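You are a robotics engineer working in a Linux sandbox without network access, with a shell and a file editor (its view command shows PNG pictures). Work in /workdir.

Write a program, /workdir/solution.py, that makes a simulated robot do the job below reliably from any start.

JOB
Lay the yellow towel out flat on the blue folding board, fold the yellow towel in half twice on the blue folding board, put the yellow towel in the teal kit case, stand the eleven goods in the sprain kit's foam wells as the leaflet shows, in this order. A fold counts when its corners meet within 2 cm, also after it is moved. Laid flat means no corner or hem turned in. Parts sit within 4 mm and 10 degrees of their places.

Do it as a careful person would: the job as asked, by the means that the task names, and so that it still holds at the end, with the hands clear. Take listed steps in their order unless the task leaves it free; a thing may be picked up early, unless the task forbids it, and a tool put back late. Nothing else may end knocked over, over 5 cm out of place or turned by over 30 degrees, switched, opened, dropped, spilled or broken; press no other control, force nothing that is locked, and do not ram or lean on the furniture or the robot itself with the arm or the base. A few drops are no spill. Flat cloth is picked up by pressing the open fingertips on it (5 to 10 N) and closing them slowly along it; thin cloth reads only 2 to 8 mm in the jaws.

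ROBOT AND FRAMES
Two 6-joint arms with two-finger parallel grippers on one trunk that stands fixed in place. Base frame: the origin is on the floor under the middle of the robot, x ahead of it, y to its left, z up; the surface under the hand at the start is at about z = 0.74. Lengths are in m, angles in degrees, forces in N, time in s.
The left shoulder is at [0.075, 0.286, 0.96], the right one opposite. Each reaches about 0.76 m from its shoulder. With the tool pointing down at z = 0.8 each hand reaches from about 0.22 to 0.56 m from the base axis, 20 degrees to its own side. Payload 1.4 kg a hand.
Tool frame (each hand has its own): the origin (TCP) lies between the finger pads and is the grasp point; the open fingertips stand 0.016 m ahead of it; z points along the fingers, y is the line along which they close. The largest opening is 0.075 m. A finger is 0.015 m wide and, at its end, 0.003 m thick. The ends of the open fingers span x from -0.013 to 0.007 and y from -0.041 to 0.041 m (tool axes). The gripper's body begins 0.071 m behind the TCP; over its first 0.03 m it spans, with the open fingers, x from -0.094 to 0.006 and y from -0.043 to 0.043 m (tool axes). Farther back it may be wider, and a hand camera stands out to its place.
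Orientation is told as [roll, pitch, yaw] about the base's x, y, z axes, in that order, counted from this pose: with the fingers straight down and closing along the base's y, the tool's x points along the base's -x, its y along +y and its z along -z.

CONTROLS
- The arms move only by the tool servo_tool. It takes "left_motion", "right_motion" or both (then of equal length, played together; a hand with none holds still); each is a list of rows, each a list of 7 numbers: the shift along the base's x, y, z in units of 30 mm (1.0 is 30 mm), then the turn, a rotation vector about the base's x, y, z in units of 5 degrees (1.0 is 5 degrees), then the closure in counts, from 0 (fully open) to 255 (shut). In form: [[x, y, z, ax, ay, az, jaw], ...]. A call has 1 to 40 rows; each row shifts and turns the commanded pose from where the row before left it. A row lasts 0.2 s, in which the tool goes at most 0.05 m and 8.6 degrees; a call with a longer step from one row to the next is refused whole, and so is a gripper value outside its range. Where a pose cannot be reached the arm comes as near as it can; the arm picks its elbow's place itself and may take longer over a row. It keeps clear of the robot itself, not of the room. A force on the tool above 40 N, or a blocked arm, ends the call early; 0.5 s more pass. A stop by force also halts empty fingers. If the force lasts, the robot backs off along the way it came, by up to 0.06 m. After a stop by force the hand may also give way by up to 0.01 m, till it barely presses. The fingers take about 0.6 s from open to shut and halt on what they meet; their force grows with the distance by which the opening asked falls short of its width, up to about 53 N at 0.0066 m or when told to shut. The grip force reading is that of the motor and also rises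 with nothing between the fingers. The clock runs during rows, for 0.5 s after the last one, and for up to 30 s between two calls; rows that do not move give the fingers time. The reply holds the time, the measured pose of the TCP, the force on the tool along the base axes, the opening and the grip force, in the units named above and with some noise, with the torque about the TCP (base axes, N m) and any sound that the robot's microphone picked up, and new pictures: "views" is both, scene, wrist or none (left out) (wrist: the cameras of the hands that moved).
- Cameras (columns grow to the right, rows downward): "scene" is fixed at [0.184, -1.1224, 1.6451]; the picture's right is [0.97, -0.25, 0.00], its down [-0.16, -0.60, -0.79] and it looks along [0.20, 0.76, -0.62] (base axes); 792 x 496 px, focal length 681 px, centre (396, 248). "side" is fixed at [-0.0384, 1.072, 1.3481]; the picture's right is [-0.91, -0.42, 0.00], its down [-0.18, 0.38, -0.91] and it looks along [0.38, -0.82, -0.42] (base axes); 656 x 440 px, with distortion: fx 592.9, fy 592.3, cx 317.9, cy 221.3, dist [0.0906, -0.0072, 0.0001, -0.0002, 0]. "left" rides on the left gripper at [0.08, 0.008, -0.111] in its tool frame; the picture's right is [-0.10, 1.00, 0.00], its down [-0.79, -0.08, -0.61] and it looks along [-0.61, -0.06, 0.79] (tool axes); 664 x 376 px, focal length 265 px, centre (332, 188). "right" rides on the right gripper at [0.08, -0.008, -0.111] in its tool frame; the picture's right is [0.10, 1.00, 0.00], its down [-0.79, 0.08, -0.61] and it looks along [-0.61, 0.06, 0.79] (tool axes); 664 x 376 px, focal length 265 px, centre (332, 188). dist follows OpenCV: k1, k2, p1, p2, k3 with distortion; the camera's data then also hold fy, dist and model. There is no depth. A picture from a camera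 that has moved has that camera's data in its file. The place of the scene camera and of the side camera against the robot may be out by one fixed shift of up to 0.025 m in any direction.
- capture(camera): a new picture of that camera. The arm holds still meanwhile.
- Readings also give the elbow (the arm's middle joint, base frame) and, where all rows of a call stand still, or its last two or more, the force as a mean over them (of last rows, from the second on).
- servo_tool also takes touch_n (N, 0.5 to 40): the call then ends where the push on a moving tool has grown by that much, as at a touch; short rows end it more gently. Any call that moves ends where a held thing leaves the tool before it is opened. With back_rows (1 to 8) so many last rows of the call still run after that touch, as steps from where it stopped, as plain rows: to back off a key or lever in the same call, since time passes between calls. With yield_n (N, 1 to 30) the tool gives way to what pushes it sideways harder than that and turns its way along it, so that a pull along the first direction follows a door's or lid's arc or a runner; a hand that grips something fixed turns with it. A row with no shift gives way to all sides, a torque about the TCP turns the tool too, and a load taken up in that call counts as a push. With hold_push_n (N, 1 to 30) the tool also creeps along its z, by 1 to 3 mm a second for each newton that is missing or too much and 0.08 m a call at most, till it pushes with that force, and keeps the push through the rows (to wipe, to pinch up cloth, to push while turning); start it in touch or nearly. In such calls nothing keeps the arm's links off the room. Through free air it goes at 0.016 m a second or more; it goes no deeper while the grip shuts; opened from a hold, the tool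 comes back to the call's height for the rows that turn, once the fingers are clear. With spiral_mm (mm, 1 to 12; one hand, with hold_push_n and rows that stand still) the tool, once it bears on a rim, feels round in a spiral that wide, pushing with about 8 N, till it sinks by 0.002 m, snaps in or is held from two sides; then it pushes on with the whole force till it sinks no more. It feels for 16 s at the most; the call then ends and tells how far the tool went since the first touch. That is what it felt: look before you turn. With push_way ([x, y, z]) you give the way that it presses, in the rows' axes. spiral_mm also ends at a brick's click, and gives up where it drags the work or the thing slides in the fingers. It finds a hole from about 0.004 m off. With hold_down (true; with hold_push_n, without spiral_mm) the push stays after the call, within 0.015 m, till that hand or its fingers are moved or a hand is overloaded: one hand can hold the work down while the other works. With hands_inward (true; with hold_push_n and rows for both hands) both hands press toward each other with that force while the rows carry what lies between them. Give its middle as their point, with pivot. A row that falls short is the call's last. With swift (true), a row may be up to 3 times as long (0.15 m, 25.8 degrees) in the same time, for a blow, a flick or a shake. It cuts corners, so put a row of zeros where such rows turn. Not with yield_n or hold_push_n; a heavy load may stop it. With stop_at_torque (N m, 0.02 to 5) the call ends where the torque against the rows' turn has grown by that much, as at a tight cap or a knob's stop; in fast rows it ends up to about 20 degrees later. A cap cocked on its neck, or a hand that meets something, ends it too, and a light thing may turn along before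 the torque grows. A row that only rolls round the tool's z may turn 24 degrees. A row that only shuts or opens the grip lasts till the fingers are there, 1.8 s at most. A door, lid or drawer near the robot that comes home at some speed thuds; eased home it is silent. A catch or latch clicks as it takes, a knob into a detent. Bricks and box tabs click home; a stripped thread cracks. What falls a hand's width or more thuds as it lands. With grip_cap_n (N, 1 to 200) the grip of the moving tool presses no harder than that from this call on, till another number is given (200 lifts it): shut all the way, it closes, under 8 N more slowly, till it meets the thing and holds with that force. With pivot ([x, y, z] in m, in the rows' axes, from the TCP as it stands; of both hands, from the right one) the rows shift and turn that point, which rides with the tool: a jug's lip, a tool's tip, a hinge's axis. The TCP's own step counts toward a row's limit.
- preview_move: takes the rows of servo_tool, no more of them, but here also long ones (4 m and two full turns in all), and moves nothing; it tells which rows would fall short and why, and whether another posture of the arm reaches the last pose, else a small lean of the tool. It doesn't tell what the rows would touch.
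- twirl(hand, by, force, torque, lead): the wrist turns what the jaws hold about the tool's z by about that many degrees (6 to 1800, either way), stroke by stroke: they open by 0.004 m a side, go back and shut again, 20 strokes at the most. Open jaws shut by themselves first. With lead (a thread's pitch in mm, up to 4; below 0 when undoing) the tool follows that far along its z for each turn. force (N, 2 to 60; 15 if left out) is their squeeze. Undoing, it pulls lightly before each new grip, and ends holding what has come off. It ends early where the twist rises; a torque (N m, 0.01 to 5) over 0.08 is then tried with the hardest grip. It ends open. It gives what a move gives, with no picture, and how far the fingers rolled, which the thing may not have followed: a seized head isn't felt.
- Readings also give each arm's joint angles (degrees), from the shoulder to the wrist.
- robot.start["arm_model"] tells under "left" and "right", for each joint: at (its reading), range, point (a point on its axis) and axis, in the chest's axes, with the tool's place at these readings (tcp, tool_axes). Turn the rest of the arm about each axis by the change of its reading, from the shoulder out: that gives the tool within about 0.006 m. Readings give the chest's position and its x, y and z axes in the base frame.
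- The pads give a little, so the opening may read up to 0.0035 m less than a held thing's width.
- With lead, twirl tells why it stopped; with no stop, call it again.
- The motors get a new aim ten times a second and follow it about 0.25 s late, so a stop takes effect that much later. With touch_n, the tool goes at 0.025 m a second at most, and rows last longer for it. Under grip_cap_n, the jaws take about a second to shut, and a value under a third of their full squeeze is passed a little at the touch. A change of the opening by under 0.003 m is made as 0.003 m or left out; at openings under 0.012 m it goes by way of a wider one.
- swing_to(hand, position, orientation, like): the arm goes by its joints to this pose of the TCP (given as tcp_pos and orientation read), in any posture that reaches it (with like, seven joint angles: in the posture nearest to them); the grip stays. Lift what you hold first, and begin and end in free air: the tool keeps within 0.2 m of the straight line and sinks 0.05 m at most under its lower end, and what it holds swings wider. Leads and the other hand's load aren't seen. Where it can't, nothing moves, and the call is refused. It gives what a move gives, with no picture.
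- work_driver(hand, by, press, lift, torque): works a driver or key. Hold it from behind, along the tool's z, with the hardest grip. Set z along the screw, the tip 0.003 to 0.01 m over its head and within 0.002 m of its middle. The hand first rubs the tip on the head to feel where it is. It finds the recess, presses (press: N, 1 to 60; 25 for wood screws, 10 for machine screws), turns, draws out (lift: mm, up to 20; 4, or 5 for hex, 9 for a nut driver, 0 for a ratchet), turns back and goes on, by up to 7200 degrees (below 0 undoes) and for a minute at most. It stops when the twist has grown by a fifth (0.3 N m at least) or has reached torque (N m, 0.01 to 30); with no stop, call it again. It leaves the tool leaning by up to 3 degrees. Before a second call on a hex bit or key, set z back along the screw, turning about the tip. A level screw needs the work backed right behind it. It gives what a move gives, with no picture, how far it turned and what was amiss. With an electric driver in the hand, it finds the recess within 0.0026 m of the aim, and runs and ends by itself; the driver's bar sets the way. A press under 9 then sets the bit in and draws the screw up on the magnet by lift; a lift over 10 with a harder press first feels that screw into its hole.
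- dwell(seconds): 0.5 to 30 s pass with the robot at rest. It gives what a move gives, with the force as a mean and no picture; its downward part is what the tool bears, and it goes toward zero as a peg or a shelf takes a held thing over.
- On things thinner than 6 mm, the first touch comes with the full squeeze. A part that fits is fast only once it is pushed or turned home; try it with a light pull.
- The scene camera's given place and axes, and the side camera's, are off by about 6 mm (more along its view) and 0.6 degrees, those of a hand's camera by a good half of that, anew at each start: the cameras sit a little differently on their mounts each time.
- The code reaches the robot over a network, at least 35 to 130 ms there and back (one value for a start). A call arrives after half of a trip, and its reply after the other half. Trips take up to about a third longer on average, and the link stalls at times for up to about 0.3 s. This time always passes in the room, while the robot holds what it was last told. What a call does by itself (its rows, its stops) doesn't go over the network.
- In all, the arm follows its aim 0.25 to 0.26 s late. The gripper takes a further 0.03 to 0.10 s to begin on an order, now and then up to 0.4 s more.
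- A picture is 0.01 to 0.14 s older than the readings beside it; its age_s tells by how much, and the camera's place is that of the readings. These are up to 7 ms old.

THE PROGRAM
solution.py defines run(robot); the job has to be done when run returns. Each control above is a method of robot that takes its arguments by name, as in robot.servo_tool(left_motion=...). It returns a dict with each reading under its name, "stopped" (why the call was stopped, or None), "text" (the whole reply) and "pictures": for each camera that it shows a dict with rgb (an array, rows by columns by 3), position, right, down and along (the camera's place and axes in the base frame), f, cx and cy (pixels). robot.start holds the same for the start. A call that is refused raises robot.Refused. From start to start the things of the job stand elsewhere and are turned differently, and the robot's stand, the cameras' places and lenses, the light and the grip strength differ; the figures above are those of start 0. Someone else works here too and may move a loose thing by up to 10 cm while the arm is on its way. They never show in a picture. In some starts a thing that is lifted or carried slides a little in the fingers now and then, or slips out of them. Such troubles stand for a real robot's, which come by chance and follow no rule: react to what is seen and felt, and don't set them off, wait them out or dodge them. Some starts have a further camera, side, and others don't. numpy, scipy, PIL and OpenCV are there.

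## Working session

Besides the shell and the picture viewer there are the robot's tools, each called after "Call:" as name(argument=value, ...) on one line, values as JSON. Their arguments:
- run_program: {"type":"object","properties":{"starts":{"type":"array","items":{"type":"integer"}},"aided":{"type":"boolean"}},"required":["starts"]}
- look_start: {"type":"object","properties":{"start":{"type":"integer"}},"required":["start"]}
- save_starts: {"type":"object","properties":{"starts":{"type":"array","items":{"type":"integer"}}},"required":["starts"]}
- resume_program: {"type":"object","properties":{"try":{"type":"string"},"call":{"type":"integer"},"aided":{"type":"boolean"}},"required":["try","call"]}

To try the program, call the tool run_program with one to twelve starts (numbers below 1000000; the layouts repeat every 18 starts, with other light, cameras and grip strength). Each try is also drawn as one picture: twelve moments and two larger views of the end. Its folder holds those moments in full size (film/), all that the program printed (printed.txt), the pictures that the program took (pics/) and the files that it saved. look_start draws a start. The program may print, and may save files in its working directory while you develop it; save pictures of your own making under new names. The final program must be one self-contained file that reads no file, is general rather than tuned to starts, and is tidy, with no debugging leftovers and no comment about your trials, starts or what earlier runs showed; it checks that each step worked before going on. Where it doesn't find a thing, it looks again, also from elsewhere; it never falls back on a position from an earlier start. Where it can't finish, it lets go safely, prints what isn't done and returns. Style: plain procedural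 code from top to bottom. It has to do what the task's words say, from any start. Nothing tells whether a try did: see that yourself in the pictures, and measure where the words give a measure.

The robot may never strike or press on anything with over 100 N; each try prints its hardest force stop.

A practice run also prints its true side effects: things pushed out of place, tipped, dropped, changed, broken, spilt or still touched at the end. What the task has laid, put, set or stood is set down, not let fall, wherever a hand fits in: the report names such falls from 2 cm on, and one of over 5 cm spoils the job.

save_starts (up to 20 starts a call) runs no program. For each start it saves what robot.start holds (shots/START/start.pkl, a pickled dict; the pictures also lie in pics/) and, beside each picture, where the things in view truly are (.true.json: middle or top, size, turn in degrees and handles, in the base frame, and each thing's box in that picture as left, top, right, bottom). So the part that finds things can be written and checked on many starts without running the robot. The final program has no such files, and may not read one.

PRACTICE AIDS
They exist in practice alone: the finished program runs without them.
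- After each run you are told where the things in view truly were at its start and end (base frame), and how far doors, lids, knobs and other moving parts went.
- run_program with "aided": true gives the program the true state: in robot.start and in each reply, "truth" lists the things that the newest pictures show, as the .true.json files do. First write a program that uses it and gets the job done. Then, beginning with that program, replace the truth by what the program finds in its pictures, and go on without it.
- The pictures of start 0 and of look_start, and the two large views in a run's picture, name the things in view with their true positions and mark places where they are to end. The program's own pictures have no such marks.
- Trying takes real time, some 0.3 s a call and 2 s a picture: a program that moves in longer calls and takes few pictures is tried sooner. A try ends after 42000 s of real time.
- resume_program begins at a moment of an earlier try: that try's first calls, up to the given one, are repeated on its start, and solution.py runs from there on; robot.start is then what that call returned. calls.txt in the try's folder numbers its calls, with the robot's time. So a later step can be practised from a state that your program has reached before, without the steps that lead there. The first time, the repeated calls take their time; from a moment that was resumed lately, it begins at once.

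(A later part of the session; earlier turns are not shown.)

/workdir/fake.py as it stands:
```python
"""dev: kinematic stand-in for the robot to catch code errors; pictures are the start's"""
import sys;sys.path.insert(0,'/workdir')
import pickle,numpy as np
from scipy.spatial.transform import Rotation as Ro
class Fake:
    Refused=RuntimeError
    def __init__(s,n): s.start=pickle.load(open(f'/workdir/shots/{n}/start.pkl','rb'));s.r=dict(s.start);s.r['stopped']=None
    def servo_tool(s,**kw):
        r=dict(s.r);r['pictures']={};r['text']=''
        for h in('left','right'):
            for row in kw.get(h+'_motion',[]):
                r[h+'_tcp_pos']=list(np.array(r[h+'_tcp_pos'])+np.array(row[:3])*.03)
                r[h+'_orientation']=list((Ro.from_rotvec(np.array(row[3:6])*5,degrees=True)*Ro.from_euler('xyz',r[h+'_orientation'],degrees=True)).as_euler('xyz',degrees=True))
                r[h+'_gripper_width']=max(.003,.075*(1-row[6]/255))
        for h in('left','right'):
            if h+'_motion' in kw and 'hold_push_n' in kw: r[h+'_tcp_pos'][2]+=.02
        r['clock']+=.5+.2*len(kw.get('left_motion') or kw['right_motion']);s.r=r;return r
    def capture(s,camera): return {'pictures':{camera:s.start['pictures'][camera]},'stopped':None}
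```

Call:
run_program(starts=[0,1,2,3,4,5,6,7,8,9,10,11], aided=true)

```text
start 0: the program ran to its end; ended at 303 s after 114 calls; force stops 0; side effects: none; picture: runs/010_start0/film.png
truly, at the start (base frame, m): yellow towel middle [0.484, 0.161, 0.764], its own corners [[0.491, 0.249, 0.749], [0.431, 0.143, 0.748], [0.468, 0.025, 0.749], [0.57, 0.229, 0.75]], 35% lying open; blue folding board top [0.455, 0.2, 0.746], turned -90.0 degrees; teal kit case top [0.385, -0.151, 0.744], turned -89.0 degrees; teal kit case middle [0.447, -0.149, 0.752], turned -89.0 degrees; beige crepe bandage middle [0.335, -0.411, 0.765], turned -124.0 degrees; beige crepe bandage middle [0.637, -0.318, 0.765], turned -33.0 degrees; blue spray can middle [0.465, -0.419, 0.785], turned 43.0 degrees; green balm jar middle [0.61, -0.478, 0.76], turned 62.0 degrees; white strapping roll middle [0.647, -0.413, 0.752], turned 93.0 degrees; white strapping roll middle [0.44, -0.511, 0.752], turned 53.0 degrees; red plaster box middle [0.462, -0.343, 0.767], turned -37.0 degrees; pink saline vial middle [0.474, -0.294, 0.766], turned -7.0 degrees; pink saline vial middle [0.349, -0.358, 0.766], turned -178.0 degrees; pink saline vial middle [0.577, -0.366, 0.766], turned 151.0 degrees; pink saline vial middle [0.313, -0.471, 0.766], turned 5.0 degrees
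truly, at the end (base frame, m): yellow towel middle [0.391, -0.094, 0.765], its own corners [[0.432, 0.079, 0.758], [0.394, -0.128, 0.747], [0.436, -0.232, 0.747], [0.458, -0.015, 0.752]], 33% lying open; blue folding board top [0.455, 0.2, 0.746], turned -90.0 degrees; teal kit case top [0.385, -0.151, 0.744], turned -89.0 degrees; teal kit case middle [0.447, -0.149, 0.752], turned -89.0 degrees; beige crepe bandage middle [0.335, -0.411, 0.765], turned -124.0 degrees; beige crepe bandage middle [0.637, -0.318, 0.765], turned -33.0 degrees; blue spray can middle [0.465, -0.419, 0.785], turned 43.0 degrees; green balm jar middle [0.61, -0.478, 0.76], turned 62.0 degrees; white strapping roll middle [0.647, -0.413, 0.752], turned 93.0 degrees; white strapping roll middle [0.44, -0.511, 0.752], turned 53.0 degrees; red plaster box middle [0.462, -0.343, 0.767], turned -37.0 degrees; pink saline vial middle [0.474, -0.294, 0.766], turned -7.0 degrees; pink saline vial middle [0.349, -0.358, 0.766], turned -178.0 degrees; pink saline vial middle [0.577, -0.366, 0.766], turned 151.0 degrees; pink saline vial middle [0.313, -0.471, 0.766], turned 5.0 degrees

start 1: the program ran to its end; ended at 328 s after 133 calls; force stops 0; side effects: sprain towel is still touched; picture: runs/010_start1/film.png
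truly, at the start (base frame, m): yellow towel middle [0.399, 0.265, 0.766], its own corners [[0.364, 0.347, 0.749], [0.363, 0.227, 0.75], [0.472, 0.271, 0.754], [0.417, 0.357, 0.749]], 38% lying open; blue folding board top [0.405, 0.25, 0.746], turned -90.0 degrees; teal kit case top [0.328, -0.118, 0.744], turned -83.0 degrees; teal kit case middle [0.39, -0.111, 0.752], turned -83.0 degrees; beige crepe bandage middle [0.376, -0.329, 0.765], turned 164.0 degrees; beige crepe bandage middle [0.446, -0.394, 0.765], turned -107.0 degrees; blue spray can middle [0.242, -0.299, 0.785], turned 178.0 degrees; green balm jar middle [0.326, -0.433, 0.76], turned 59.0 degrees; white strapping roll middle [0.495, -0.287, 0.752], turned 64.0 degrees; white strapping roll middle [0.246, -0.373, 0.752], turned -144.0 degrees; red plaster box middle [0.629, -0.352, 0.767], turned 67.0 degrees; pink saline vial middle [0.619, -0.125, 0.766], turned -108.0 degrees; pink saline vial middle [0.704, -0.347, 0.766], turned -109.0 degrees; pink saline vial middle [0.548, -0.377, 0.766], turned 77.0 degrees; pink saline vial middle [0.604, -0.246, 0.766], turned -39.0 degrees
truly, at the end (base frame, m): yellow towel middle [0.331, 0.209, 0.755], its own corners [[0.452, 0.164, 0.749], [0.274, 0.046, 0.752], [0.443, 0.245, 0.749], [0.329, 0.387, 0.759]], 47% lying open; blue folding board top [0.405, 0.25, 0.746], turned -90.0 degrees; teal kit case top [0.328, -0.118, 0.744], turned -83.0 degrees; teal kit case middle [0.39, -0.111, 0.752], turned -83.0 degrees; beige crepe bandage middle [0.376, -0.329, 0.765], turned 164.0 degrees; beige crepe bandage middle [0.446, -0.394, 0.765], turned -107.0 degrees; blue spray can middle [0.242, -0.299, 0.785], turned 178.0 degrees; green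 balm jar middle [0.326, -0.433, 0.76], turned 59.0 degrees; white strapping roll middle [0.495, -0.287, 0.752], turned 64.0 degrees; white strapping roll middle [0.246, -0.373, 0.752], turned -144.0 degrees; red plaster box middle [0.629, -0.352, 0.767], turned 67.0 degrees; pink saline vial middle [0.619, -0.125, 0.766], turned -108.0 degrees; pink saline vial middle [0.704, -0.347, 0.766], turned -109.0 degrees; pink saline vial middle [0.548, -0.377, 0.766], turned 77.0 degrees; pink saline vial middle [0.604, -0.246, 0.766], turned -39.0 degrees; leaflet middle [0.759, -0.077, 0.873], turned -88.0 degrees

start 2: the program ran to its end; ended at 164 s after 56 calls; force stops 0; side effects: sprain towel is still touched; picture: runs/010_start2/film.png
truly, at the start (base frame, m): yellow towel middle [0.408, 0.326, 0.767], its own corners [[0.359, 0.409, 0.749], [0.38, 0.289, 0.749], [0.486, 0.227, 0.749], [0.434, 0.409, 0.749]], 35% lying open; blue folding board top [0.455, 0.35, 0.746], turned -90.0 degrees; teal kit case top [0.376, 0.015, 0.744], turned -95.0 degrees; teal kit case middle [0.439, 0.009, 0.752], turned -95.0 degrees; beige crepe bandage middle [0.456, -0.177, 0.765], turned 105.0 degrees; beige crepe bandage middle [0.367, -0.161, 0.765], turned -7.0 degrees; blue spray can middle [0.51, -0.264, 0.785], turned -132.0 degrees; green balm jar middle [0.635, -0.343, 0.76], turned 33.0 degrees; white strapping roll middle [0.593, -0.239, 0.752], turned 39.0 degrees; white strapping roll middle [0.457, -0.386, 0.752], turned 90.0 degrees; red plaster box middle [0.597, -0.166, 0.767], turned 72.0 degrees; pink saline vial middle [0.264, -0.191, 0.766], turned 137.0 degrees; pink saline vial middle [0.38, -0.24, 0.766], turned 103.0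 degrees; pink saline vial middle [0.313, -0.164, 0.766], turned 104.0 degrees; pink saline vial middle [0.417, -0.301, 0.766], turned 24.0 degrees
truly, at the end (base frame, m): yellow towel middle [0.424, 0.288, 0.75], its own corners [[0.3, 0.156, 0.78], [0.571, 0.149, 0.749], [0.568, 0.428, 0.749], [0.271, 0.421, 0.749]], 98% lying open; blue folding board top [0.455, 0.35, 0.746], turned -90.0 degrees; teal kit case top [0.376, 0.015, 0.744], turned -95.0 degrees; teal kit case middle [0.439, 0.009, 0.752], turned -95.0 degrees; beige crepe bandage middle [0.456, -0.177, 0.765], turned 105.0 degrees; beige crepe bandage middle [0.367, -0.161, 0.765], turned -7.0 degrees; blue spray can middle [0.51, -0.264, 0.785], turned -132.0 degrees; green balm jar middle [0.635, -0.343, 0.76], turned 33.0 degrees; white strapping roll middle [0.593, -0.239, 0.752], turned 39.0 degrees; white strapping roll middle [0.457, -0.386, 0.752], turned 90.0 degrees; red plaster box middle [0.597, -0.166, 0.767], turned 72.0 degrees; pink saline vial middle [0.264, -0.191, 0.766], turned 137.0 degrees; pink saline vial middle [0.38, -0.24, 0.766], turned 103.0 degrees; pink saline vial middle [0.313, -0.164, 0.766], turned 104.0 degrees; pink saline vial middle [0.417, -0.301, 0.766], turned 24.0 degrees
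   call 23 stopped: stopped in row 6 (right hand): the arm was blocked; the commanded pose is now the measured one

start 3: the program ran to its end; ended at 315 s after 103 calls; force stops 0; side effects: none; picture: runs/010_start3/film.png
truly, at the start (base frame, m): yellow towel middle [0.337, 0.341, 0.763], its own corners [[0.314, 0.432, 0.749], [0.291, 0.312, 0.748], [0.392, 0.185, 0.749], [0.41, 0.408, 0.749]], 43% lying open; blue folding board top [0.355, 0.35, 0.746], turned -90.0 degrees; teal kit case top [0.257, 0.024, 0.744], turned -89.0 degrees; teal kit case middle [0.319, 0.025, 0.752], turned -89.0 degrees; beige crepe bandage middle [0.177, -0.277, 0.765], turned 18.0 degrees; beige crepe bandage middle [0.466, -0.339, 0.765], turned 82.0 degrees; blue spray can middle [0.368, -0.284, 0.785], turned -136.0 degrees; green balm jar middle [0.306, -0.375, 0.76], turned -137.0 degrees; white strapping roll middle [0.456, -0.27, 0.752], turned 60.0 degrees; white strapping roll middle [0.324, -0.145, 0.752], turned 154.0 degrees; red plaster box middle [0.433, -0.204, 0.767], turned -81.0 degrees; pink saline vial middle [0.319, -0.212, 0.766], turned 92.0 degrees; pink saline vial middle [0.515, -0.24, 0.766], turned 150.0 degrees; pink saline vial middle [0.556, -0.28, 0.766], turned -105.0 degrees; pink saline vial middle [0.399, -0.372, 0.766], turned -7.0 degrees
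truly, at the end (base frame, m): yellow towel middle [0.407, 0.291, 0.749], its own corners [[0.283, 0.138, 0.761], [0.267, 0.432, 0.756], [0.537, 0.443, 0.752], [0.555, 0.159, 0.754]], 99% lying open; blue folding board top [0.355, 0.35, 0.746], turned -90.0 degrees; teal kit case top [0.257, 0.024, 0.744], turned -89.0 degrees; teal kit case middle [0.319, 0.025, 0.752], turned -89.0 degrees; beige crepe bandage middle [0.177, -0.277, 0.765], turned 18.0 degrees; beige crepe bandage middle [0.466, -0.339, 0.765], turned 82.0 degrees; blue spray can middle [0.368, -0.284, 0.785], turned -136.0 degrees; green balm jar middle [0.306, -0.375, 0.76], turned -137.0 degrees; white strapping roll middle [0.456, -0.27, 0.752], turned 60.0 degrees; white strapping roll middle [0.324, -0.145, 0.752], turned 154.0 degrees; red plaster box middle [0.433, -0.204, 0.767], turned -81.0 degrees; pink saline vial middle [0.319, -0.212, 0.766], turned 92.0 degrees; pink saline vial middle [0.515, -0.24, 0.766], turned 150.0 degrees; pink saline vial middle [0.556, -0.28, 0.766], turned -105.0 degrees; pink saline vial middle [0.399, -0.372, 0.766], turned -7.0 degrees; leaflet middle [0.731, -0.009, 0.873], turned -90.0 degrees

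start 4: the program ran to its end; ended at 261 s after 101 calls; force stops 0; side effects: sprain towel is still touched; picture: runs/010_start4/film.png
truly, at the start (base frame, m): yellow towel middle [0.395, 0.272, 0.763], its own corners [[0.387, 0.357, 0.749], [0.334, 0.247, 0.749], [0.462, 0.127, 0.749], [0.454, 0.323, 0.749]], 46% lying open; blue folding board top [0.405, 0.25, 0.746], turned -90.0 degrees; teal kit case top [0.306, -0.077, 0.744], turned -92.0 degrees; teal kit case middle [0.369, -0.079, 0.752], turned -92.0 degrees; beige crepe bandage middle [0.325, -0.295, 0.765], turned 122.0 degrees; beige crepe bandage middle [0.508, -0.339, 0.765], turned -109.0 degrees; blue spray can middle [0.382, -0.46, 0.785], turned -139.0 degrees; green balm jar middle [0.579, -0.245, 0.76], turned 69.0 degrees; white strapping roll middle [0.578, -0.456, 0.752], turned -117.0 degrees; white strapping roll middle [0.403, -0.375, 0.752], turned 60.0 degrees; red plaster box middle [0.239, -0.337, 0.767], turned 135.0 degrees; pink saline vial middle [0.337, -0.406, 0.766], turned 150.0 degrees; pink saline vial middle [0.277, -0.49, 0.766], turned -40.0 degrees; pink saline vial middle [0.662, -0.318, 0.766], turned 133.0 degrees; pink saline vial middle [0.643, -0.359, 0.766], turned 125.0 degrees
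truly, at the end (base frame, m): yellow towel middle [0.432, 0.193, 0.753], its own corners [[0.294, 0.323, 0.779], [0.569, 0.327, 0.751], [0.566, 0.069, 0.76], [0.298, 0.058, 0.749]], 89% lying open; blue folding board top [0.405, 0.25, 0.746], turned -90.0 degrees; teal kit case top [0.306, -0.077, 0.744], turned -92.0 degrees; teal kit case middle [0.369, -0.079, 0.752], turned -92.0 degrees; beige crepe bandage middle [0.325, -0.295, 0.765], turned 122.0 degrees; beige crepe bandage middle [0.508, -0.339, 0.765], turned -109.0 degrees; blue spray can middle [0.382, -0.46, 0.785], turned -139.0 degrees; green balm jar middle [0.579, -0.245, 0.76], turned 69.0 degrees; white strapping roll middle [0.578, -0.456, 0.752], turned -117.0 degrees; white strapping roll middle [0.403, -0.375, 0.752], turned 60.0 degrees; red plaster box middle [0.239, -0.337, 0.767], turned 135.0 degrees; pink saline vial middle [0.337, -0.406, 0.766], turned 150.0 degrees; pink saline vial middle [0.277, -0.49, 0.766], turned -40.0 degrees; pink saline vial middle [0.662, -0.318, 0.766], turned 133.0 degrees; pink saline vial middle [0.643, -0.359, 0.766], turned 125.0 degrees; leaflet middle [0.76, 0.003, 0.873], turned -83.0 degrees

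start 5: the program ran to its end; ended at 378 s after 130 calls; force stops 0; side effects: none; picture: runs/010_start5/film.png
truly, at the start (base frame, m): yellow towel middle [0.378, 0.231, 0.763], its own corners [[0.373, 0.321, 0.749], [0.329, 0.204, 0.749], [0.368, 0.112, 0.772], [0.458, 0.285, 0.749]], 34% lying open; blue folding board top [0.405, 0.2, 0.746], turned -90.0 degrees; teal kit case top [0.312, -0.127, 0.744], turned -90.0 degrees; teal kit case middle [0.375, -0.127, 0.752], turned -90.0 degrees; beige crepe bandage middle [0.223, -0.321, 0.765], turned 98.0 degrees; beige crepe bandage middle [0.442, -0.366, 0.765], turned -90.0 degrees; blue spray can middle [0.548, -0.344, 0.785], turned -57.0 degrees; green balm jar middle [0.308, -0.521, 0.76], turned 176.0 degrees; white strapping roll middle [0.318, -0.329, 0.752], turned -147.0 degrees; white strapping roll middle [0.393, -0.298, 0.752], turned -165.0 degrees; red plaster box middle [0.549, -0.423, 0.767], turned -6.0 degrees; pink saline vial middle [0.255, -0.459, 0.766], turned -81.0 degrees; pink saline vial middle [0.497, -0.354, 0.766], turned 143.0 degrees; pink saline vial middle [0.583, -0.271, 0.766], turned -25.0 degrees; pink saline vial middle [0.632, -0.263, 0.766], turned 38.0 degrees
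truly, at the end (base frame, m): yellow towel middle [0.447, 0.133, 0.753], its own corners [[0.571, 0.271, 0.754], [0.278, 0.223, 0.75], [0.365, 0.164, 0.756], [0.577, 0.02, 0.749]], 71% lying open; blue folding board top [0.405, 0.2, 0.746], turned -90.0 degrees; teal kit case top [0.312, -0.127, 0.744], turned -90.0 degrees; teal kit case middle [0.375, -0.127, 0.752], turned -90.0 degrees; beige crepe bandage middle [0.223, -0.321, 0.765], turned 98.0 degrees; beige crepe bandage middle [0.442, -0.366, 0.765], turned -90.0 degrees; blue spray can middle [0.548, -0.344, 0.785], turned -57.0 degrees; green balm jar middle [0.308, -0.521, 0.76], turned 176.0 degrees; white strapping roll middle [0.318, -0.329, 0.752], turned -147.0 degrees; white strapping roll middle [0.393, -0.298, 0.752], turned -165.0 degrees; red plaster box middle [0.549, -0.423, 0.767], turned -6.0 degrees; pink saline vial middle [0.255, -0.459, 0.766], turned -81.0 degrees; pink saline vial middle [0.497, -0.354, 0.766], turned 143.0 degrees; pink saline vial middle [0.583, -0.271, 0.766], turned -25.0 degrees; pink saline vial middle [0.632, -0.263, 0.766], turned 38.0 degrees; leaflet middle [0.765, -0.206, 0.873], turned -93.0 degrees
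   call 54 stopped: stopped in row 5 (left hand): the held thing left the tool; the commanded pose is now the measured one
   call 80 stopped: stopped in row 22 (left hand): the held thing left the tool; the commanded pose is now the measured one

start 6: the program ran to its end; ended at 271 s after 121 calls; force stops 0; side effects: sprain towel is still touched; picture: runs/010_start6/film.png
truly, at the start (base frame, m): yellow towel middle [0.496, 0.319, 0.767], its own corners [[0.468, 0.394, 0.749], [0.47, 0.284, 0.749], [0.556, 0.2, 0.796], [0.539, 0.406, 0.749]], 37% lying open; blue folding board top [0.455, 0.3, 0.746], turned -90.0 degrees; teal kit case top [0.424, -0.032, 0.744], turned -90.0 degrees; teal kit case middle [0.487, -0.032, 0.752], turned -90.0 degrees; beige crepe bandage middle [0.486, -0.387, 0.765], turned 67.0 degrees; beige crepe bandage middle [0.61, -0.195, 0.765], turned -18.0 degrees; blue spray can middle [0.571, -0.401, 0.785], turned -25.0 degrees; green balm jar middle [0.379, -0.392, 0.76], turned 169.0 degrees; white strapping roll middle [0.435, -0.207, 0.752], turned -123.0 degrees; white strapping roll middle [0.338, -0.23, 0.752], turned -73.0 degrees; red plaster box middle [0.603, -0.313, 0.767], turned 149.0 degrees; pink saline vial middle [0.314, -0.359, 0.766], turned 30.0 degrees; pink saline vial middle [0.506, -0.25, 0.766], turned -140.0 degrees; pink saline vial middle [0.53, -0.301, 0.766], turned -74.0 degrees; pink saline vial middle [0.427, -0.281, 0.766], turned 111.0 degrees
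truly, at the end (base frame, m): yellow towel middle [0.338, 0.261, 0.762], its own corners [[0.284, 0.105, 0.782], [0.303, 0.234, 0.764], [0.234, 0.372, 0.749], [0.354, 0.216, 0.777]], 30% lying open; blue folding board top [0.455, 0.3, 0.746], turned -90.0 degrees; teal kit case top [0.424, -0.032, 0.744], turned -90.0 degrees; teal kit case middle [0.487, -0.032, 0.752], turned -90.0 degrees; beige crepe bandage middle [0.486, -0.387, 0.765], turned 67.0 degrees; beige crepe bandage middle [0.61, -0.195, 0.765], turned -18.0 degrees; blue spray can middle [0.571, -0.401, 0.785], turned -25.0 degrees; green balm jar middle [0.379, -0.392, 0.76], turned 169.0 degrees; white strapping roll middle [0.435, -0.207, 0.752], turned -123.0 degrees; white strapping roll middle [0.338, -0.23, 0.752], turned -73.0 degrees; red plaster box middle [0.603, -0.313, 0.767], turned 149.0 degrees; pink saline vial middle [0.314, -0.359, 0.766], turned 30.0 degrees; pink saline vial middle [0.506, -0.25, 0.766], turned -140.0 degrees; pink saline vial middle [0.53, -0.301, 0.766], turned -74.0 degrees; pink saline vial middle [0.427, -0.281, 0.766], turned 111.0 degrees

start 7: the program ran to its end; ended at 306 s after 107 calls; force stops 0; side effects: sprain towel is still touched; picture: runs/010_start7/film.png
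truly, at the start (base frame, m): yellow towel middle [0.38, 0.325, 0.766], its own corners [[0.336, 0.399, 0.749], [0.36, 0.285, 0.748], [0.507, 0.227, 0.749], [0.407, 0.406, 0.749]], 41% lying open; blue folding board top [0.355, 0.35, 0.746], turned -90.0 degrees; teal kit case top [0.284, 0.028, 0.744], turned -90.0 degrees; teal kit case middle [0.347, 0.028, 0.752], turned -90.0 degrees; beige crepe bandage middle [0.25, -0.212, 0.765], turned -116.0 degrees; beige crepe bandage middle [0.402, -0.32, 0.765], turned -118.0 degrees; blue spray can middle [0.465, -0.296, 0.785], turned 175.0 degrees; green balm jar middle [0.314, -0.315, 0.76], turned 150.0 degrees; white strapping roll middle [0.436, -0.15, 0.752], turned 137.0 degrees; white strapping roll middle [0.214, -0.31, 0.752], turned -73.0 degrees; red plaster box middle [0.566, -0.17, 0.767], turned 71.0 degrees; pink saline vial middle [0.294, -0.134, 0.766], turned 149.0 degrees; pink saline vial middle [0.59, -0.059, 0.766], turned -1.0 degrees; pink saline vial middle [0.511, -0.291, 0.766], turned 131.0 degrees; pink saline vial middle [0.512, -0.169, 0.766], turned -13.0 degrees
truly, at the end (base frame, m): yellow towel middle [0.382, 0.496, 0.77], its own corners [[0.309, 0.56, 0.765], [0.422, 0.351, 0.752], [0.355, 0.542, 0.781], [0.393, 0.514, 0.789]], 27% lying open; blue folding board top [0.355, 0.35, 0.746], turned -90.0 degrees; teal kit case top [0.284, 0.028, 0.744], turned -90.0 degrees; teal kit case middle [0.347, 0.028, 0.752], turned -90.0 degrees; beige crepe bandage middle [0.25, -0.212, 0.765], turned -116.0 degrees; beige crepe bandage middle [0.402, -0.32, 0.765], turned -118.0 degrees; blue spray can middle [0.465, -0.296, 0.785], turned 175.0 degrees; green balm jar middle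 [0.314, -0.315, 0.76], turned 150.0 degrees; white strapping roll middle [0.436, -0.15, 0.752], turned 137.0 degrees; white strapping roll middle [0.214, -0.31, 0.752], turned -73.0 degrees; red plaster box middle [0.566, -0.17, 0.767], turned 71.0 degrees; pink saline vial middle [0.294, -0.134, 0.766], turned 149.0 degrees; pink saline vial middle [0.59, -0.059, 0.766], turned -1.0 degrees; pink saline vial middle [0.511, -0.291, 0.766], turned 131.0 degrees; pink saline vial middle [0.512, -0.169, 0.766], turned -13.0 degrees
   call 89 stopped: stopped in row 22 (left hand): the held thing left the tool; the commanded pose is now the measured one

start 8: the program ran to its end; ended at 300 s after 123 calls; force stops 0; side effects: none; picture: runs/010_start8/film.png
truly, at the start (base frame, m): yellow towel middle [0.353, 0.254, 0.764], its own corners [[0.352, 0.348, 0.749], [0.3, 0.232, 0.749], [0.345, 0.116, 0.749], [0.429, 0.313, 0.749]], 34% lying open; blue folding board top [0.355, 0.25, 0.746], turned -90.0 degrees; teal kit case top [0.275, -0.091, 0.744], turned -89.0 degrees; teal kit case middle [0.337, -0.09, 0.752], turned -89.0 degrees; beige crepe bandage middle [0.226, -0.282, 0.765], turned -110.0 degrees; beige crepe bandage middle [0.297, -0.349, 0.765], turned -16.0 degrees; blue spray can middle [0.568, -0.32, 0.785], turned -39.0 degrees; green balm jar middle [0.461, -0.493, 0.76], turned 81.0 degrees; white strapping roll middle [0.334, -0.453, 0.752], turned 60.0 degrees; white strapping roll middle [0.401, -0.396, 0.752], turned 0.0 degrees; red plaster box middle [0.465, -0.293, 0.767], turned 28.0 degrees; pink saline vial middle [0.318, -0.246, 0.766], turned -135.0 degrees; pink saline vial middle [0.4, -0.255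, 0.766], turned 14.0 degrees; pink saline vial middle [0.528, -0.235, 0.766], turned 1.0 degrees; pink saline vial middle [0.25, -0.485, 0.766], turned 96.0 degrees
truly, at the end (base frame, m): yellow towel middle [0.414, 0.221, 0.75], its own corners [[0.339, 0.375, 0.749], [0.323, 0.08, 0.749], [0.54, 0.066, 0.749], [0.555, 0.359, 0.756]], 90% lying open; blue folding board top [0.355, 0.25, 0.746], turned -90.0 degrees; teal kit case top [0.275, -0.091, 0.744], turned -89.0 degrees; teal kit case middle [0.337, -0.09, 0.752], turned -89.0 degrees; beige crepe bandage middle [0.226, -0.282, 0.765], turned -110.0 degrees; beige crepe bandage middle [0.297, -0.349, 0.765], turned -16.0 degrees; blue spray can middle [0.568, -0.32, 0.785], turned -39.0 degrees; green balm jar middle [0.461, -0.493, 0.76], turned 81.0 degrees; white strapping roll middle [0.334, -0.453, 0.752], turned 60.0 degrees; white strapping roll middle [0.401, -0.396, 0.752], turned 0.0 degrees; red plaster box middle [0.465, -0.293, 0.767], turned 28.0 degrees; pink saline vial middle [0.318, -0.246, 0.766], turned -135.0 degrees; pink saline vial middle [0.4, -0.255, 0.766], turned 14.0 degrees; pink saline vial middle [0.528, -0.235, 0.766], turned 1.0 degrees; pink saline vial middle [0.25, -0.485, 0.766], turned 96.0 degrees; leaflet middle [0.719, -0.147, 0.873], turned -86.0 degrees
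   call 79 stopped: stopped in row 5 (left hand): the arm was blocked (arm near the other arm); the commanded pose is now the measured one

start 9: the program ran to its end; ended at 327 s after 118 calls; force stops 0; side effects: none; picture: runs/010_start9/film.png
truly, at the start (base frame, m): yellow towel middle [0.484, 0.253, 0.764], its own corners [[0.482, 0.336, 0.749], [0.431, 0.223, 0.749], [0.489, 0.122, 0.753], [0.547, 0.31, 0.749]], 35% lying open; blue folding board top [0.455, 0.3, 0.746], turned -90.0 degrees; teal kit case top [0.365, -0.081, 0.744], turned -89.0 degrees; teal kit case middle [0.427, -0.08, 0.752], turned -89.0 degrees; beige crepe bandage middle [0.284, -0.276, 0.765], turned -137.0 degrees; beige crepe bandage middle [0.505, -0.276, 0.765], turned -102.0 degrees; blue spray can middle [0.667, -0.255, 0.785], turned 173.0 degrees; green balm jar middle [0.397, -0.31, 0.76], turned 124.0 degrees; white strapping roll middle [0.585, -0.31, 0.752], turned 12.0 degrees; white strapping roll middle [0.593, -0.402, 0.752], turned 104.0 degrees; red plaster box middle [0.724, -0.347, 0.767], turned -92.0 degrees; pink saline vial middle [0.688, -0.06, 0.766], turned -113.0 degrees; pink saline vial middle [0.564, -0.257, 0.766], turned 85.0 degrees; pink saline vial middle [0.656, -0.126, 0.766], turned 51.0 degrees; pink saline vial middle [0.526, -0.397, 0.766], turned -16.0 degrees
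truly, at the end (base frame, m): yellow towel middle [0.365, -0.065, 0.761], its own corners [[0.444, -0.134, 0.749], [0.414, -0.056, 0.747], [0.434, -0.021, 0.747], [0.415, -0.156, 0.747]], 32% lying open; blue folding board top [0.455, 0.3, 0.746], turned -90.0 degrees; teal kit case top [0.365, -0.081, 0.744], turned -89.0 degrees; teal kit case middle [0.427, -0.08, 0.752], turned -89.0 degrees; beige crepe bandage middle [0.284, -0.276, 0.765], turned -137.0 degrees; beige crepe bandage middle [0.505, -0.276, 0.765], turned -102.0 degrees; blue spray can middle [0.667, -0.255, 0.785], turned 173.0 degrees; green balm jar middle [0.397, -0.31, 0.76], turned 124.0 degrees; white strapping roll middle [0.585, -0.31, 0.752], turned 12.0 degrees; white strapping roll middle [0.593, -0.402, 0.752], turned 104.0 degrees; red plaster box middle [0.724, -0.347, 0.767], turned -92.0 degrees; pink saline vial middle [0.688, -0.06, 0.766], turned -113.0 degrees; pink saline vial middle [0.564, -0.257, 0.766], turned 85.0 degrees; pink saline vial middle [0.656, -0.126, 0.766], turned 51.0 degrees; pink saline vial middle [0.526, -0.397, 0.766], turned -16.0 degrees; leaflet middle [0.817, -0.101, 0.873], turned -89.0 degrees

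start 10: the program ran to its end; ended at 296 s after 115 calls; force stops 0; side effects: none; picture: runs/010_start10/film.png
truly, at the start (base frame, m): yellow towel middle [0.434, 0.375, 0.764], its own corners [[0.446, 0.458, 0.749], [0.378, 0.359, 0.748], [0.427, 0.231, 0.765], [0.513, 0.412, 0.75]], 40% lying open; blue folding board top [0.455, 0.35, 0.746], turned -90.0 degrees; teal kit case top [0.391, 0.009, 0.744], turned -92.0 degrees; teal kit case middle [0.453, 0.007, 0.752], turned -92.0 degrees; beige crepe bandage middle [0.329, -0.176, 0.765], turned -111.0 degrees; beige crepe bandage middle [0.737, -0.314, 0.765], turned -101.0 degrees; blue spray can middle [0.495, -0.386, 0.785], turned 24.0 degrees; green balm jar middle [0.537, -0.314, 0.76], turned -156.0 degrees; white strapping roll middle [0.42, -0.219, 0.752], turned -122.0 degrees; white strapping roll middle [0.343, -0.346, 0.752], turned 118.0 degrees; red plaster box middle [0.573, -0.155, 0.767], turned -109.0 degrees; pink saline vial middle [0.486, -0.174, 0.766], turned -161.0 degrees; pink saline vial middle [0.58, -0.253, 0.766], turned -77.0 degrees; pink saline vial middle [0.398, -0.281, 0.766], turned -13.0 degrees; pink saline vial middle [0.597, -0.301, 0.766], turned 36.0 degrees
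truly, at the end (base frame, m): yellow towel middle [0.41, 0.07, 0.761], its own corners [[0.504, 0.133, 0.767], [0.447, -0.084, 0.75], [0.504, 0.034, 0.771], [0.463, 0.228, 0.76]], 42% lying open; blue folding board top [0.455, 0.35, 0.746], turned -90.0 degrees; teal kit case top [0.391, 0.009, 0.744], turned -92.0 degrees; teal kit case middle [0.453, 0.007, 0.752], turned -92.0 degrees; beige crepe bandage middle [0.329, -0.176, 0.765], turned -111.0 degrees; beige crepe bandage middle [0.737, -0.314, 0.765], turned -101.0 degrees; blue spray can middle [0.495, -0.386, 0.785], turned 24.0 degrees; green balm jar middle [0.537, -0.314, 0.76], turned -156.0 degrees; white strapping roll middle [0.42, -0.219, 0.752], turned -122.0 degrees; white strapping roll middle [0.343, -0.346, 0.752], turned 118.0 degrees; red plaster box middle [0.573, -0.155, 0.767], turned -109.0 degrees; pink saline vial middle [0.486, -0.174, 0.766], turned -161.0 degrees; pink saline vial middle [0.58, -0.253, 0.766], turned -77.0 degrees; pink saline vial middle [0.398, -0.281, 0.766], turned -13.0 degrees; pink saline vial middle [0.597, -0.301, 0.766], turned 36.0 degrees; leaflet middle [0.771, -0.051, 0.873], turned -91.0 degrees
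   call 102 stopped: stopped in row 7 (left hand): the held thing left the tool; the commanded pose is now the measured one

start 11: the program ran to its end; ended at 332 s after 131 calls; force stops 0; side effects: none; picture: runs/010_start11/film.png
truly, at the start (base frame, m): yellow towel middle [0.378, 0.362, 0.763], its own corners [[0.383, 0.45, 0.749], [0.322, 0.344, 0.748], [0.375, 0.213, 0.773], [0.442, 0.389, 0.749]], 41% lying open; blue folding board top [0.355, 0.3, 0.746], turned -90.0 degrees; teal kit case top [0.261, -0.03, 0.744], turned -92.0 degrees; teal kit case middle [0.324, -0.032, 0.752], turned -92.0 degrees; beige crepe bandage middle [0.218, -0.318, 0.765], turned 152.0 degrees; beige crepe bandage middle [0.558, -0.207, 0.765], turned -103.0 degrees; blue spray can middle [0.54, -0.282, 0.785], turned -133.0 degrees; green balm jar middle [0.22, -0.401, 0.76], turned -111.0 degrees; white strapping roll middle [0.323, -0.216, 0.752], turned 178.0 degrees; white strapping roll middle [0.356, -0.347, 0.752], turned 10.0 degrees; red plaster box middle [0.404, -0.249, 0.767], turned 78.0 degrees; pink saline vial middle [0.274, -0.325, 0.766], turned 89.0 degrees; pink saline vial middle [0.556, -0.356, 0.766], turned -94.0 degrees; pink saline vial middle [0.424, -0.206, 0.766], turned 92.0 degrees; pink saline vial middle [0.482, -0.22, 0.766], turned 152.0 degrees
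truly, at the end (base frame, m): yellow towel middle [0.383, 0.253, 0.749], its own corners [[0.224, 0.132, 0.749], [0.519, 0.11, 0.753], [0.545, 0.376, 0.752], [0.256, 0.408, 0.756]], 99% lying open; blue folding board top [0.355, 0.3, 0.746], turned -90.0 degrees; teal kit case top [0.261, -0.03, 0.744], turned -92.0 degrees; teal kit case middle [0.324, -0.032, 0.752], turned -92.0 degrees; beige crepe bandage middle [0.218, -0.318, 0.765], turned 152.0 degrees; beige crepe bandage middle [0.558, -0.207, 0.765], turned -103.0 degrees; blue spray can middle [0.54, -0.282, 0.785], turned -133.0 degrees; green balm jar middle [0.22, -0.401, 0.76], turned -111.0 degrees; white strapping roll middle [0.323, -0.216, 0.752], turned 178.0 degrees; white strapping roll middle [0.356, -0.347, 0.752], turned 10.0 degrees; red plaster box middle [0.404, -0.249, 0.767], turned 78.0 degrees; pink saline vial middle [0.274, -0.325, 0.766], turned 89.0 degrees; pink saline vial middle [0.556, -0.356, 0.766], turned -94.0 degrees; pink saline vial middle [0.424, -0.206, 0.766], turned 92.0 degrees; pink saline vial middle [0.482, -0.22, 0.766], turned 152.0 degrees; leaflet middle [0.73, 0.003, 0.873], turned -91.0 degrees
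   call 74 stopped: stopped in row 5 (left hand): the held thing left the tool; the commanded pose is now the measured one
   call 121 stopped: stopped in row 5 (right hand): the held thing left the tool; the commanded pose is now the measured one
   call 123 stopped: stopped in row 3 (right hand): the held thing left the tool; the commanded pose is now the measured one
```

```bash
cd /workdir
cat > brief.py <<'EOF'
import sys,re
run=sys.argv[1]
for s in sys.argv[2:]:
    o=[]
    for l in open(f'/workdir/runs/{run}_start{s}/dev.txt'):
        l=l.strip()
        if ' call ' in l and ' real ' in l:
            m=re.match(r'(.*) call (\d+) t (\d+)\S* real (\d+) .*spread (\S+) views (\[.*?\]) clear (\S+) \((\S+),',l)
            if m: l='\n [%s c%s t%s sp%s/%s v%s cl%s]'%(m[1],m[2],m[3],m[5],m[8],m[6].replace(', ','')[1:-1],m[7])
        l=re.sub(r'array|np\.float64|[\[\]\(\)\',]','',l) if not l.startswith('\n') else l
        l=re.sub(r'(\d\.\d{4})\d+',r'\1',l);l=re.sub(r'(?<=\d)\.(?!\d)','',l);l=re.sub(r' +',' ',l).replace('pinch slide','ps').replace('left','L').replace('right','R')
        if l.startswith(('File','^','Traceback','snapshot','None clock')) or not l: continue
        o.append(l[:150])
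    print('==',s,' | '.join(o))
EOF
python3 brief.py 010 0 9 10 2 4 1
```

```text
== 0 
 [whole 0 c6 t14 sp0.34/0.35 v11 cl1.00] | ps -4.1 1.1 tilt 8 0.0044 | 
 [tail c17 t49 sp0.32/0.33 v10 cl0.61] | ps 6.9 8 tilt 25 0.003 | C L 90 144 0.0042 R 33 96 0.003 | 
 [apex c29 t84 sp0.35/0.45 v1 cl0.79] | ps 8.9 0.6 tilt 8 0.003 | B L 14 54 0.003 R 29 227 0.0029 | span 0.2228 | 
 [whole 0 c46 t133 sp0.75/0.72 v11 cl1.00] | ps 16.3 2.2 18.7 10 tilt 20 38 0.0032 0.0027 | pair L 7 248 0.0032 R 26 171 0.0027 | 
 [whole 1 c64 t190 sp1.01/1.0 v11 cl1.00] | ps -2.2 -9 0.2 -0.6 tilt 8 8 0.0025 0.0034 | fold L 18 256 0.0034 R 13 243 0.0025 | goals 0.566 0.292 0.547 -0.001 0.543 -0.005 0.753 |  0.564 0.292 0.754 |  0.437 0.295 0.827 |  0.416 0.023 0.845 | ends {L: 0.549 0.276 R: 0.531 0.008} {L: -0.0174 R: 0.0075} 0.551 0.274 0.763 0.529 0.008 0.758 | 
 [fold1 c84 t244 sp0.51/0.51 v11 cl1.00] | GAPS 1 15 16 284 289 293 297 rect 0.309 0.148 sides 0.136 0.288 0.143 0.313 | ps -3.7 -1.1 tilt 10 0.0055 | fold2 L 69 76 0.0055 | end 0.478 0.011 0.479 0.017 0.767 | 
 [fold2 c100 t273 sp0.32/0.32 v11 cl0.99] | GAPS 2 10 28 31 131 137 162 rect 0.221 0.159 sides 0.143 0.197 0.161 0.131 | ps 3.4 1.3 tilt 21 0.0034 | carry L 59 61 0.0034 | 
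 [bay c114 t302 sp0.32/0.33 v1 cl1.00] | GAPS 3 98 112 130 211 218 311 rect 0.127 0.334 sides 0.072 0.298 0 0.348
== 9 
 [whole 0 c6 t16 sp0.34/0.35 v11 cl1.00] | ps 6.1 -1.5 tilt 8 0.0025 | 
 [tail c17 t55 sp0.38/0.45 v11 cl0.84] | ps -2.1 0.7 tilt 28 0.0036 | C L 34 200 0.0025 R 18 89 0.0036 | 
 [apex c30 t89 sp0.42/0.52 v0 cl0.81] | ps -1.6 2.4 tilt 8 0.0045 | B L 12 27 0.0045 R 17 236 0.0036 | span 0.2360 | 
 [whole 0 c47 t145 sp0.99/1.0 v11 cl0.99] | ps -0.4 -1.7 0.9 -2 tilt 8 13 0.002 0.0022 | pair L 16 244 0.002 R 13 246 0.0022 | 
 [whole 1 c66 t201 sp0.98/0.98 v11 cl1.00] | ps 2.5 -5.4 -1.7 -2.1 tilt 13 8 0.0025 0.0025 | fold L 22 254 0.0025 R 17 251 0.0025 | goals 0.594 0.375 0.563 0.106 0.418 0.123 0.831 | 0.557 0.101 0.751 | 0.591 0.374 0.75  | 0.441 0.378 0.854 | ends {L: 0.576 0.358 R: 0.548 0.12 } {L: -0.0189 R: 0.0119} 0.572 0.357 0.76 0.546 0.121 0.758 | 
 [fold1 c86 t255 sp0.49/0.51 v11 cl1.00] | GAPS 1 14 18 258 262 270 274 rect 0.286 0.148 sides 0.141 0.272 0.144 0.293 | ps -5.7 -4.7 tilt 10 0.0056 | fold2 L 70 93 0.0056 | end 0.487 0.12 0.484 0.125 0.766 | 
 [fold2 c102 t295 sp0.31/0.34 v11 cl1.00] | GAPS 2 15 23 36 136 148 170 rect 0.223 0.168 sides 0.127 0.165 0.176 0.119 | ps -4.1 2 tilt 13 0.0084 | carry L 76 83 0.0084 | 
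 [bay c118 t326 sp0.29/0.32 v11 cl1.00] | GAPS 3 36 40 84 100 113 136 rect 0.16 0.211 sides 0.186 0.102 0.151 0.15 
== 10 
 [whole 0 c6 t14 sp0.39/0.4 v11 cl1.00] | ps -1.2 -1.6 tilt 8 0.0034 | 
 [tail c15 t47 sp0.21/0.49 v1 cl0.68] | ps 5.3 8.3 tilt 53 0.0024 | C L 64 207 0.0029 R 19 96 0.0024 | 
 [apex c28 t82 sp0.42/0.5 v1 cl0.79] | ps 0.8 0.3 tilt 8 0.0036 | B L 12 207 0.0036 R 16 138 0.0023 | span 0.2526 | 
 [whole 0 c45 t138 sp0.92/0.92 v11 cl1.00] | ps -5.3 -5.5 1.3 0.6 tilt 8 28 0.0028 0.0014 | pair L 14 249 0.0028 R 17 244 0.0014 | 
 [whole 1 c63 t188 sp1.00/1.0 v11 cl1.00] | ps 2.3 -0.9 -2.4 -4.7 tilt 23 8 0.0037 0.0034 | fold L 17 249 0.0034 R 10 242 0.0037 | goals 0.547 0.463 0.544 0.169 0.403 0.178 0.842 | 0.417 0.455 0.836 | 0.543 0.459 0.758 | 0.534 0.166 0.761 | ends {L: 0.531 0.441 R: 0.528 0.185} {L: -0.0216 R: 0.0159} 0.529 0.443 0.762 0.528 0.185 0.761 | 
 [fold1 c81 t230 sp0.51/0.51 v1 cl1.00] | GAPS 1 8 10 288 291 291 294 rect 0.144 0.298 sides 0.137 0.293 0.139 0.301 | ps -4.8 -2.6 tilt 10 0.0038 | fold2 L 61 76 0.0038 | end 0.488 0.186 0.485 0.192 0.771 | 
 [fold2 c97 t260 sp0.31/0.33 v11 cl1.00] | GAPS 2 6 27 32 133 137 164 rect 0.225 0.165 sides 0.125 0.156 0.152 0.147 | ps -5.8 -0.1 tilt 13 0.0062 | carry L 68 82 0.0062 | 
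 [bay c115 t295 sp0.41/0.42 v11 cl0.99] | GAPS 3 99 104 133 199 225 313 rect 0.171 0.308 sides 0.07 0.308 0.155 0.207
== 2 
 [whole 0 c6 t14 sp0.35/0.35 v11 cl1.00] | ps -4.3 -1.5 tilt 8 0.0037 | 
 [tail c17 t55 sp0.78/0.64 v11 cl0.51] | ps 1.4 7 tilt 43 0.0031 | C L 58 136 0.0037 R 22 151 0.0031 | 
 [apex c30 t86 sp0.51/0.61 v0 cl0.65] | ps 0.3 -2.8 tilt 8 0.0019 | B L 14 89 0.0019 R 20 210 0.0031 | span 0.2274 | 
 [whole 1 c49 t142 sp0.98/0.99 v111 cl1.00] | pinch missed 0.0025 0.0 None | first_foldshape;give_up_grips | ~~~~~~~~~~^^^^^^^ | starts places = pinch_corners{"R": corners0 1 way "L": corners3 0 way} | ~~~~~~~~~~~~~^^^^^^^^^^^^^^^^^^^^^^^^^^^^^^^^^^^^^^^^^^^^^^^^^^^^^^^^^^^^^^^ | return seen pinchgrips | ~~~~~^^^^^^^ | try: r=_pinchgrips | ~~~~~~^^^^^^^ | raise Missed"the fingers closed on nothing" | <run_path>.Missed: the fingers closed on nothing | L_tcp_pos: 0.2946 0.4093 0.798 | L_orientation: 1.6 -7.1 91.2 | L_force: -1.0 1.4 -4.0 | L_moment: -0.02 -0.06 -0.06 | L_gripper_width: 0.0 | L_finger_force: 43.4
== 4 
 [whole 0 c6 t15 sp0.46/0.46 v11 cl0.99] | ps -3.8 0.4 tilt 8 0.0053 | 
 [tail c17 t53 sp0.37/0.46 v11 cl0.76] | ps -1.4 2.2 tilt 33 0.0047 | C L 57 220 0.0049 R 29 37 0.0047 | 
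 [apex c30 t86 sp0.37/0.44 v1 cl0.84] | pinch missed 0.0 None | missed: the fingers closed on nothing None 0.0 0.0046 | 
 [whole 0 c45 t114 sp0.44/0.45 v11 cl1.00] | ps -3.1 2.4 tilt 8 0.0027 | 
 [tail c58 t151 sp0.45/0.46 v111 cl0.83] | ps -4.6 -3.3 tilt 4 0.0025 | C L 18 158 0.0023 R 20 233 0.0025 | 
 [apex c75 t181 sp0.40/0.51 v0 cl0.82] | ps -3.8 1.7 tilt 8 0.0035 | B L 16 48 0.0035 R 14 244 0.0025 | span 0.2313 | 
 [whole 0 c94 t241 sp0.90/0.89 v111 cl1.00] | pinch missed 0.0088 0.0 None | missed: the fingers closed on nothing None 0.0088 0.0 | try: job | ~~~^^ | shape=lay_flat;S.flat=1;snapshot;first_foldshape;give_up_grips | give_up_grips | ~~~~~~~~~~~~~^^ | if S.replyclock>250 and not hasattrSflat: raise Stuckdev time | <run_path>.Stuck: dev time | L_tcp_pos: 0.3111 0.3111 0.7994 | L_orientation: 1.8 -5.9 95.8 | L_force: 0.1 2.2 -3.2 | L_moment: 0.01 -0.1 -0.08 | L_gripper_width: 0.0088 | L_finger_force: 17.9
== 1 
 [whole 0 c6 t14 sp0.38/0.38 v11 cl1.00] | ps -5 -0.2 tilt 8 0.0045 | 
 [tail c23 t59 sp0.58/0.58 v11110 cl0.63] | ps 1.6 6.9 tilt 50 0.0048 | C L 10 83 0.0042 R 20 152 0.0048 | 
 [apex c38 t102 sp0.58/0.63 v11 cl0.82] | pinch missed 0.0 None | missed: the fingers closed on nothing None 0.0 0.0029 | 
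 [whole 0 c54 t131 sp0.63/0.63 v11 cl1.00] | pinch missed 0.0054 0.0 None | missed: the fingers closed on nothing None 0.0054 0.0 | 
 [whole 0 c71 t178 sp0.64/0.64 v11 cl1.00] | pinch missed 0.0054 0.0 None | missed: the fingers closed on nothing None 0.0054 0.0 | 
 [whole 0 c90 t229 sp0.64/0.64 v111 cl1.00] | missed: the corner is out of reach None 0.0371 0.0371 | 
 [whole 0 c99 t252 sp0.64/0.64 v11 cl1.00] | ps -2.6 -1 tilt 8 0.0038 | 
 [tail c110 t283 sp0.50/0.57 v11 cl0.70] | ps -1.3 0.4 tilt 23 0.0077 | C L 61 101 0.0035 R 32 153 0.0077 | 
 [apex c123 t319 sp0.38/0.47 v1 cl0.82] | pinch missed 0.0 None | missed: the fingers closed on nothing None 0.0 0.0074 | try: job | ~~~^^ | shape=lay_flat;S.flat=1;snapshot;first_foldshape;give_up_grips | give_up_grips | ~~~~~~~~~~~~~^^ | if S.replyclock>250 and not hasattrSflat: raise Stuckdev time | <run_path>.Stuck: dev time | L_tcp_pos: 0.4279 0.185 0.9362 | L_orientation: 1.0 3.4 45.5 | L_force: 0.8 0.1 -3.1 | L_moment: -0.07 -0.07 -0.01 | L_gripper_width: 0.0 | L_finger_force: 43.5 | le
```

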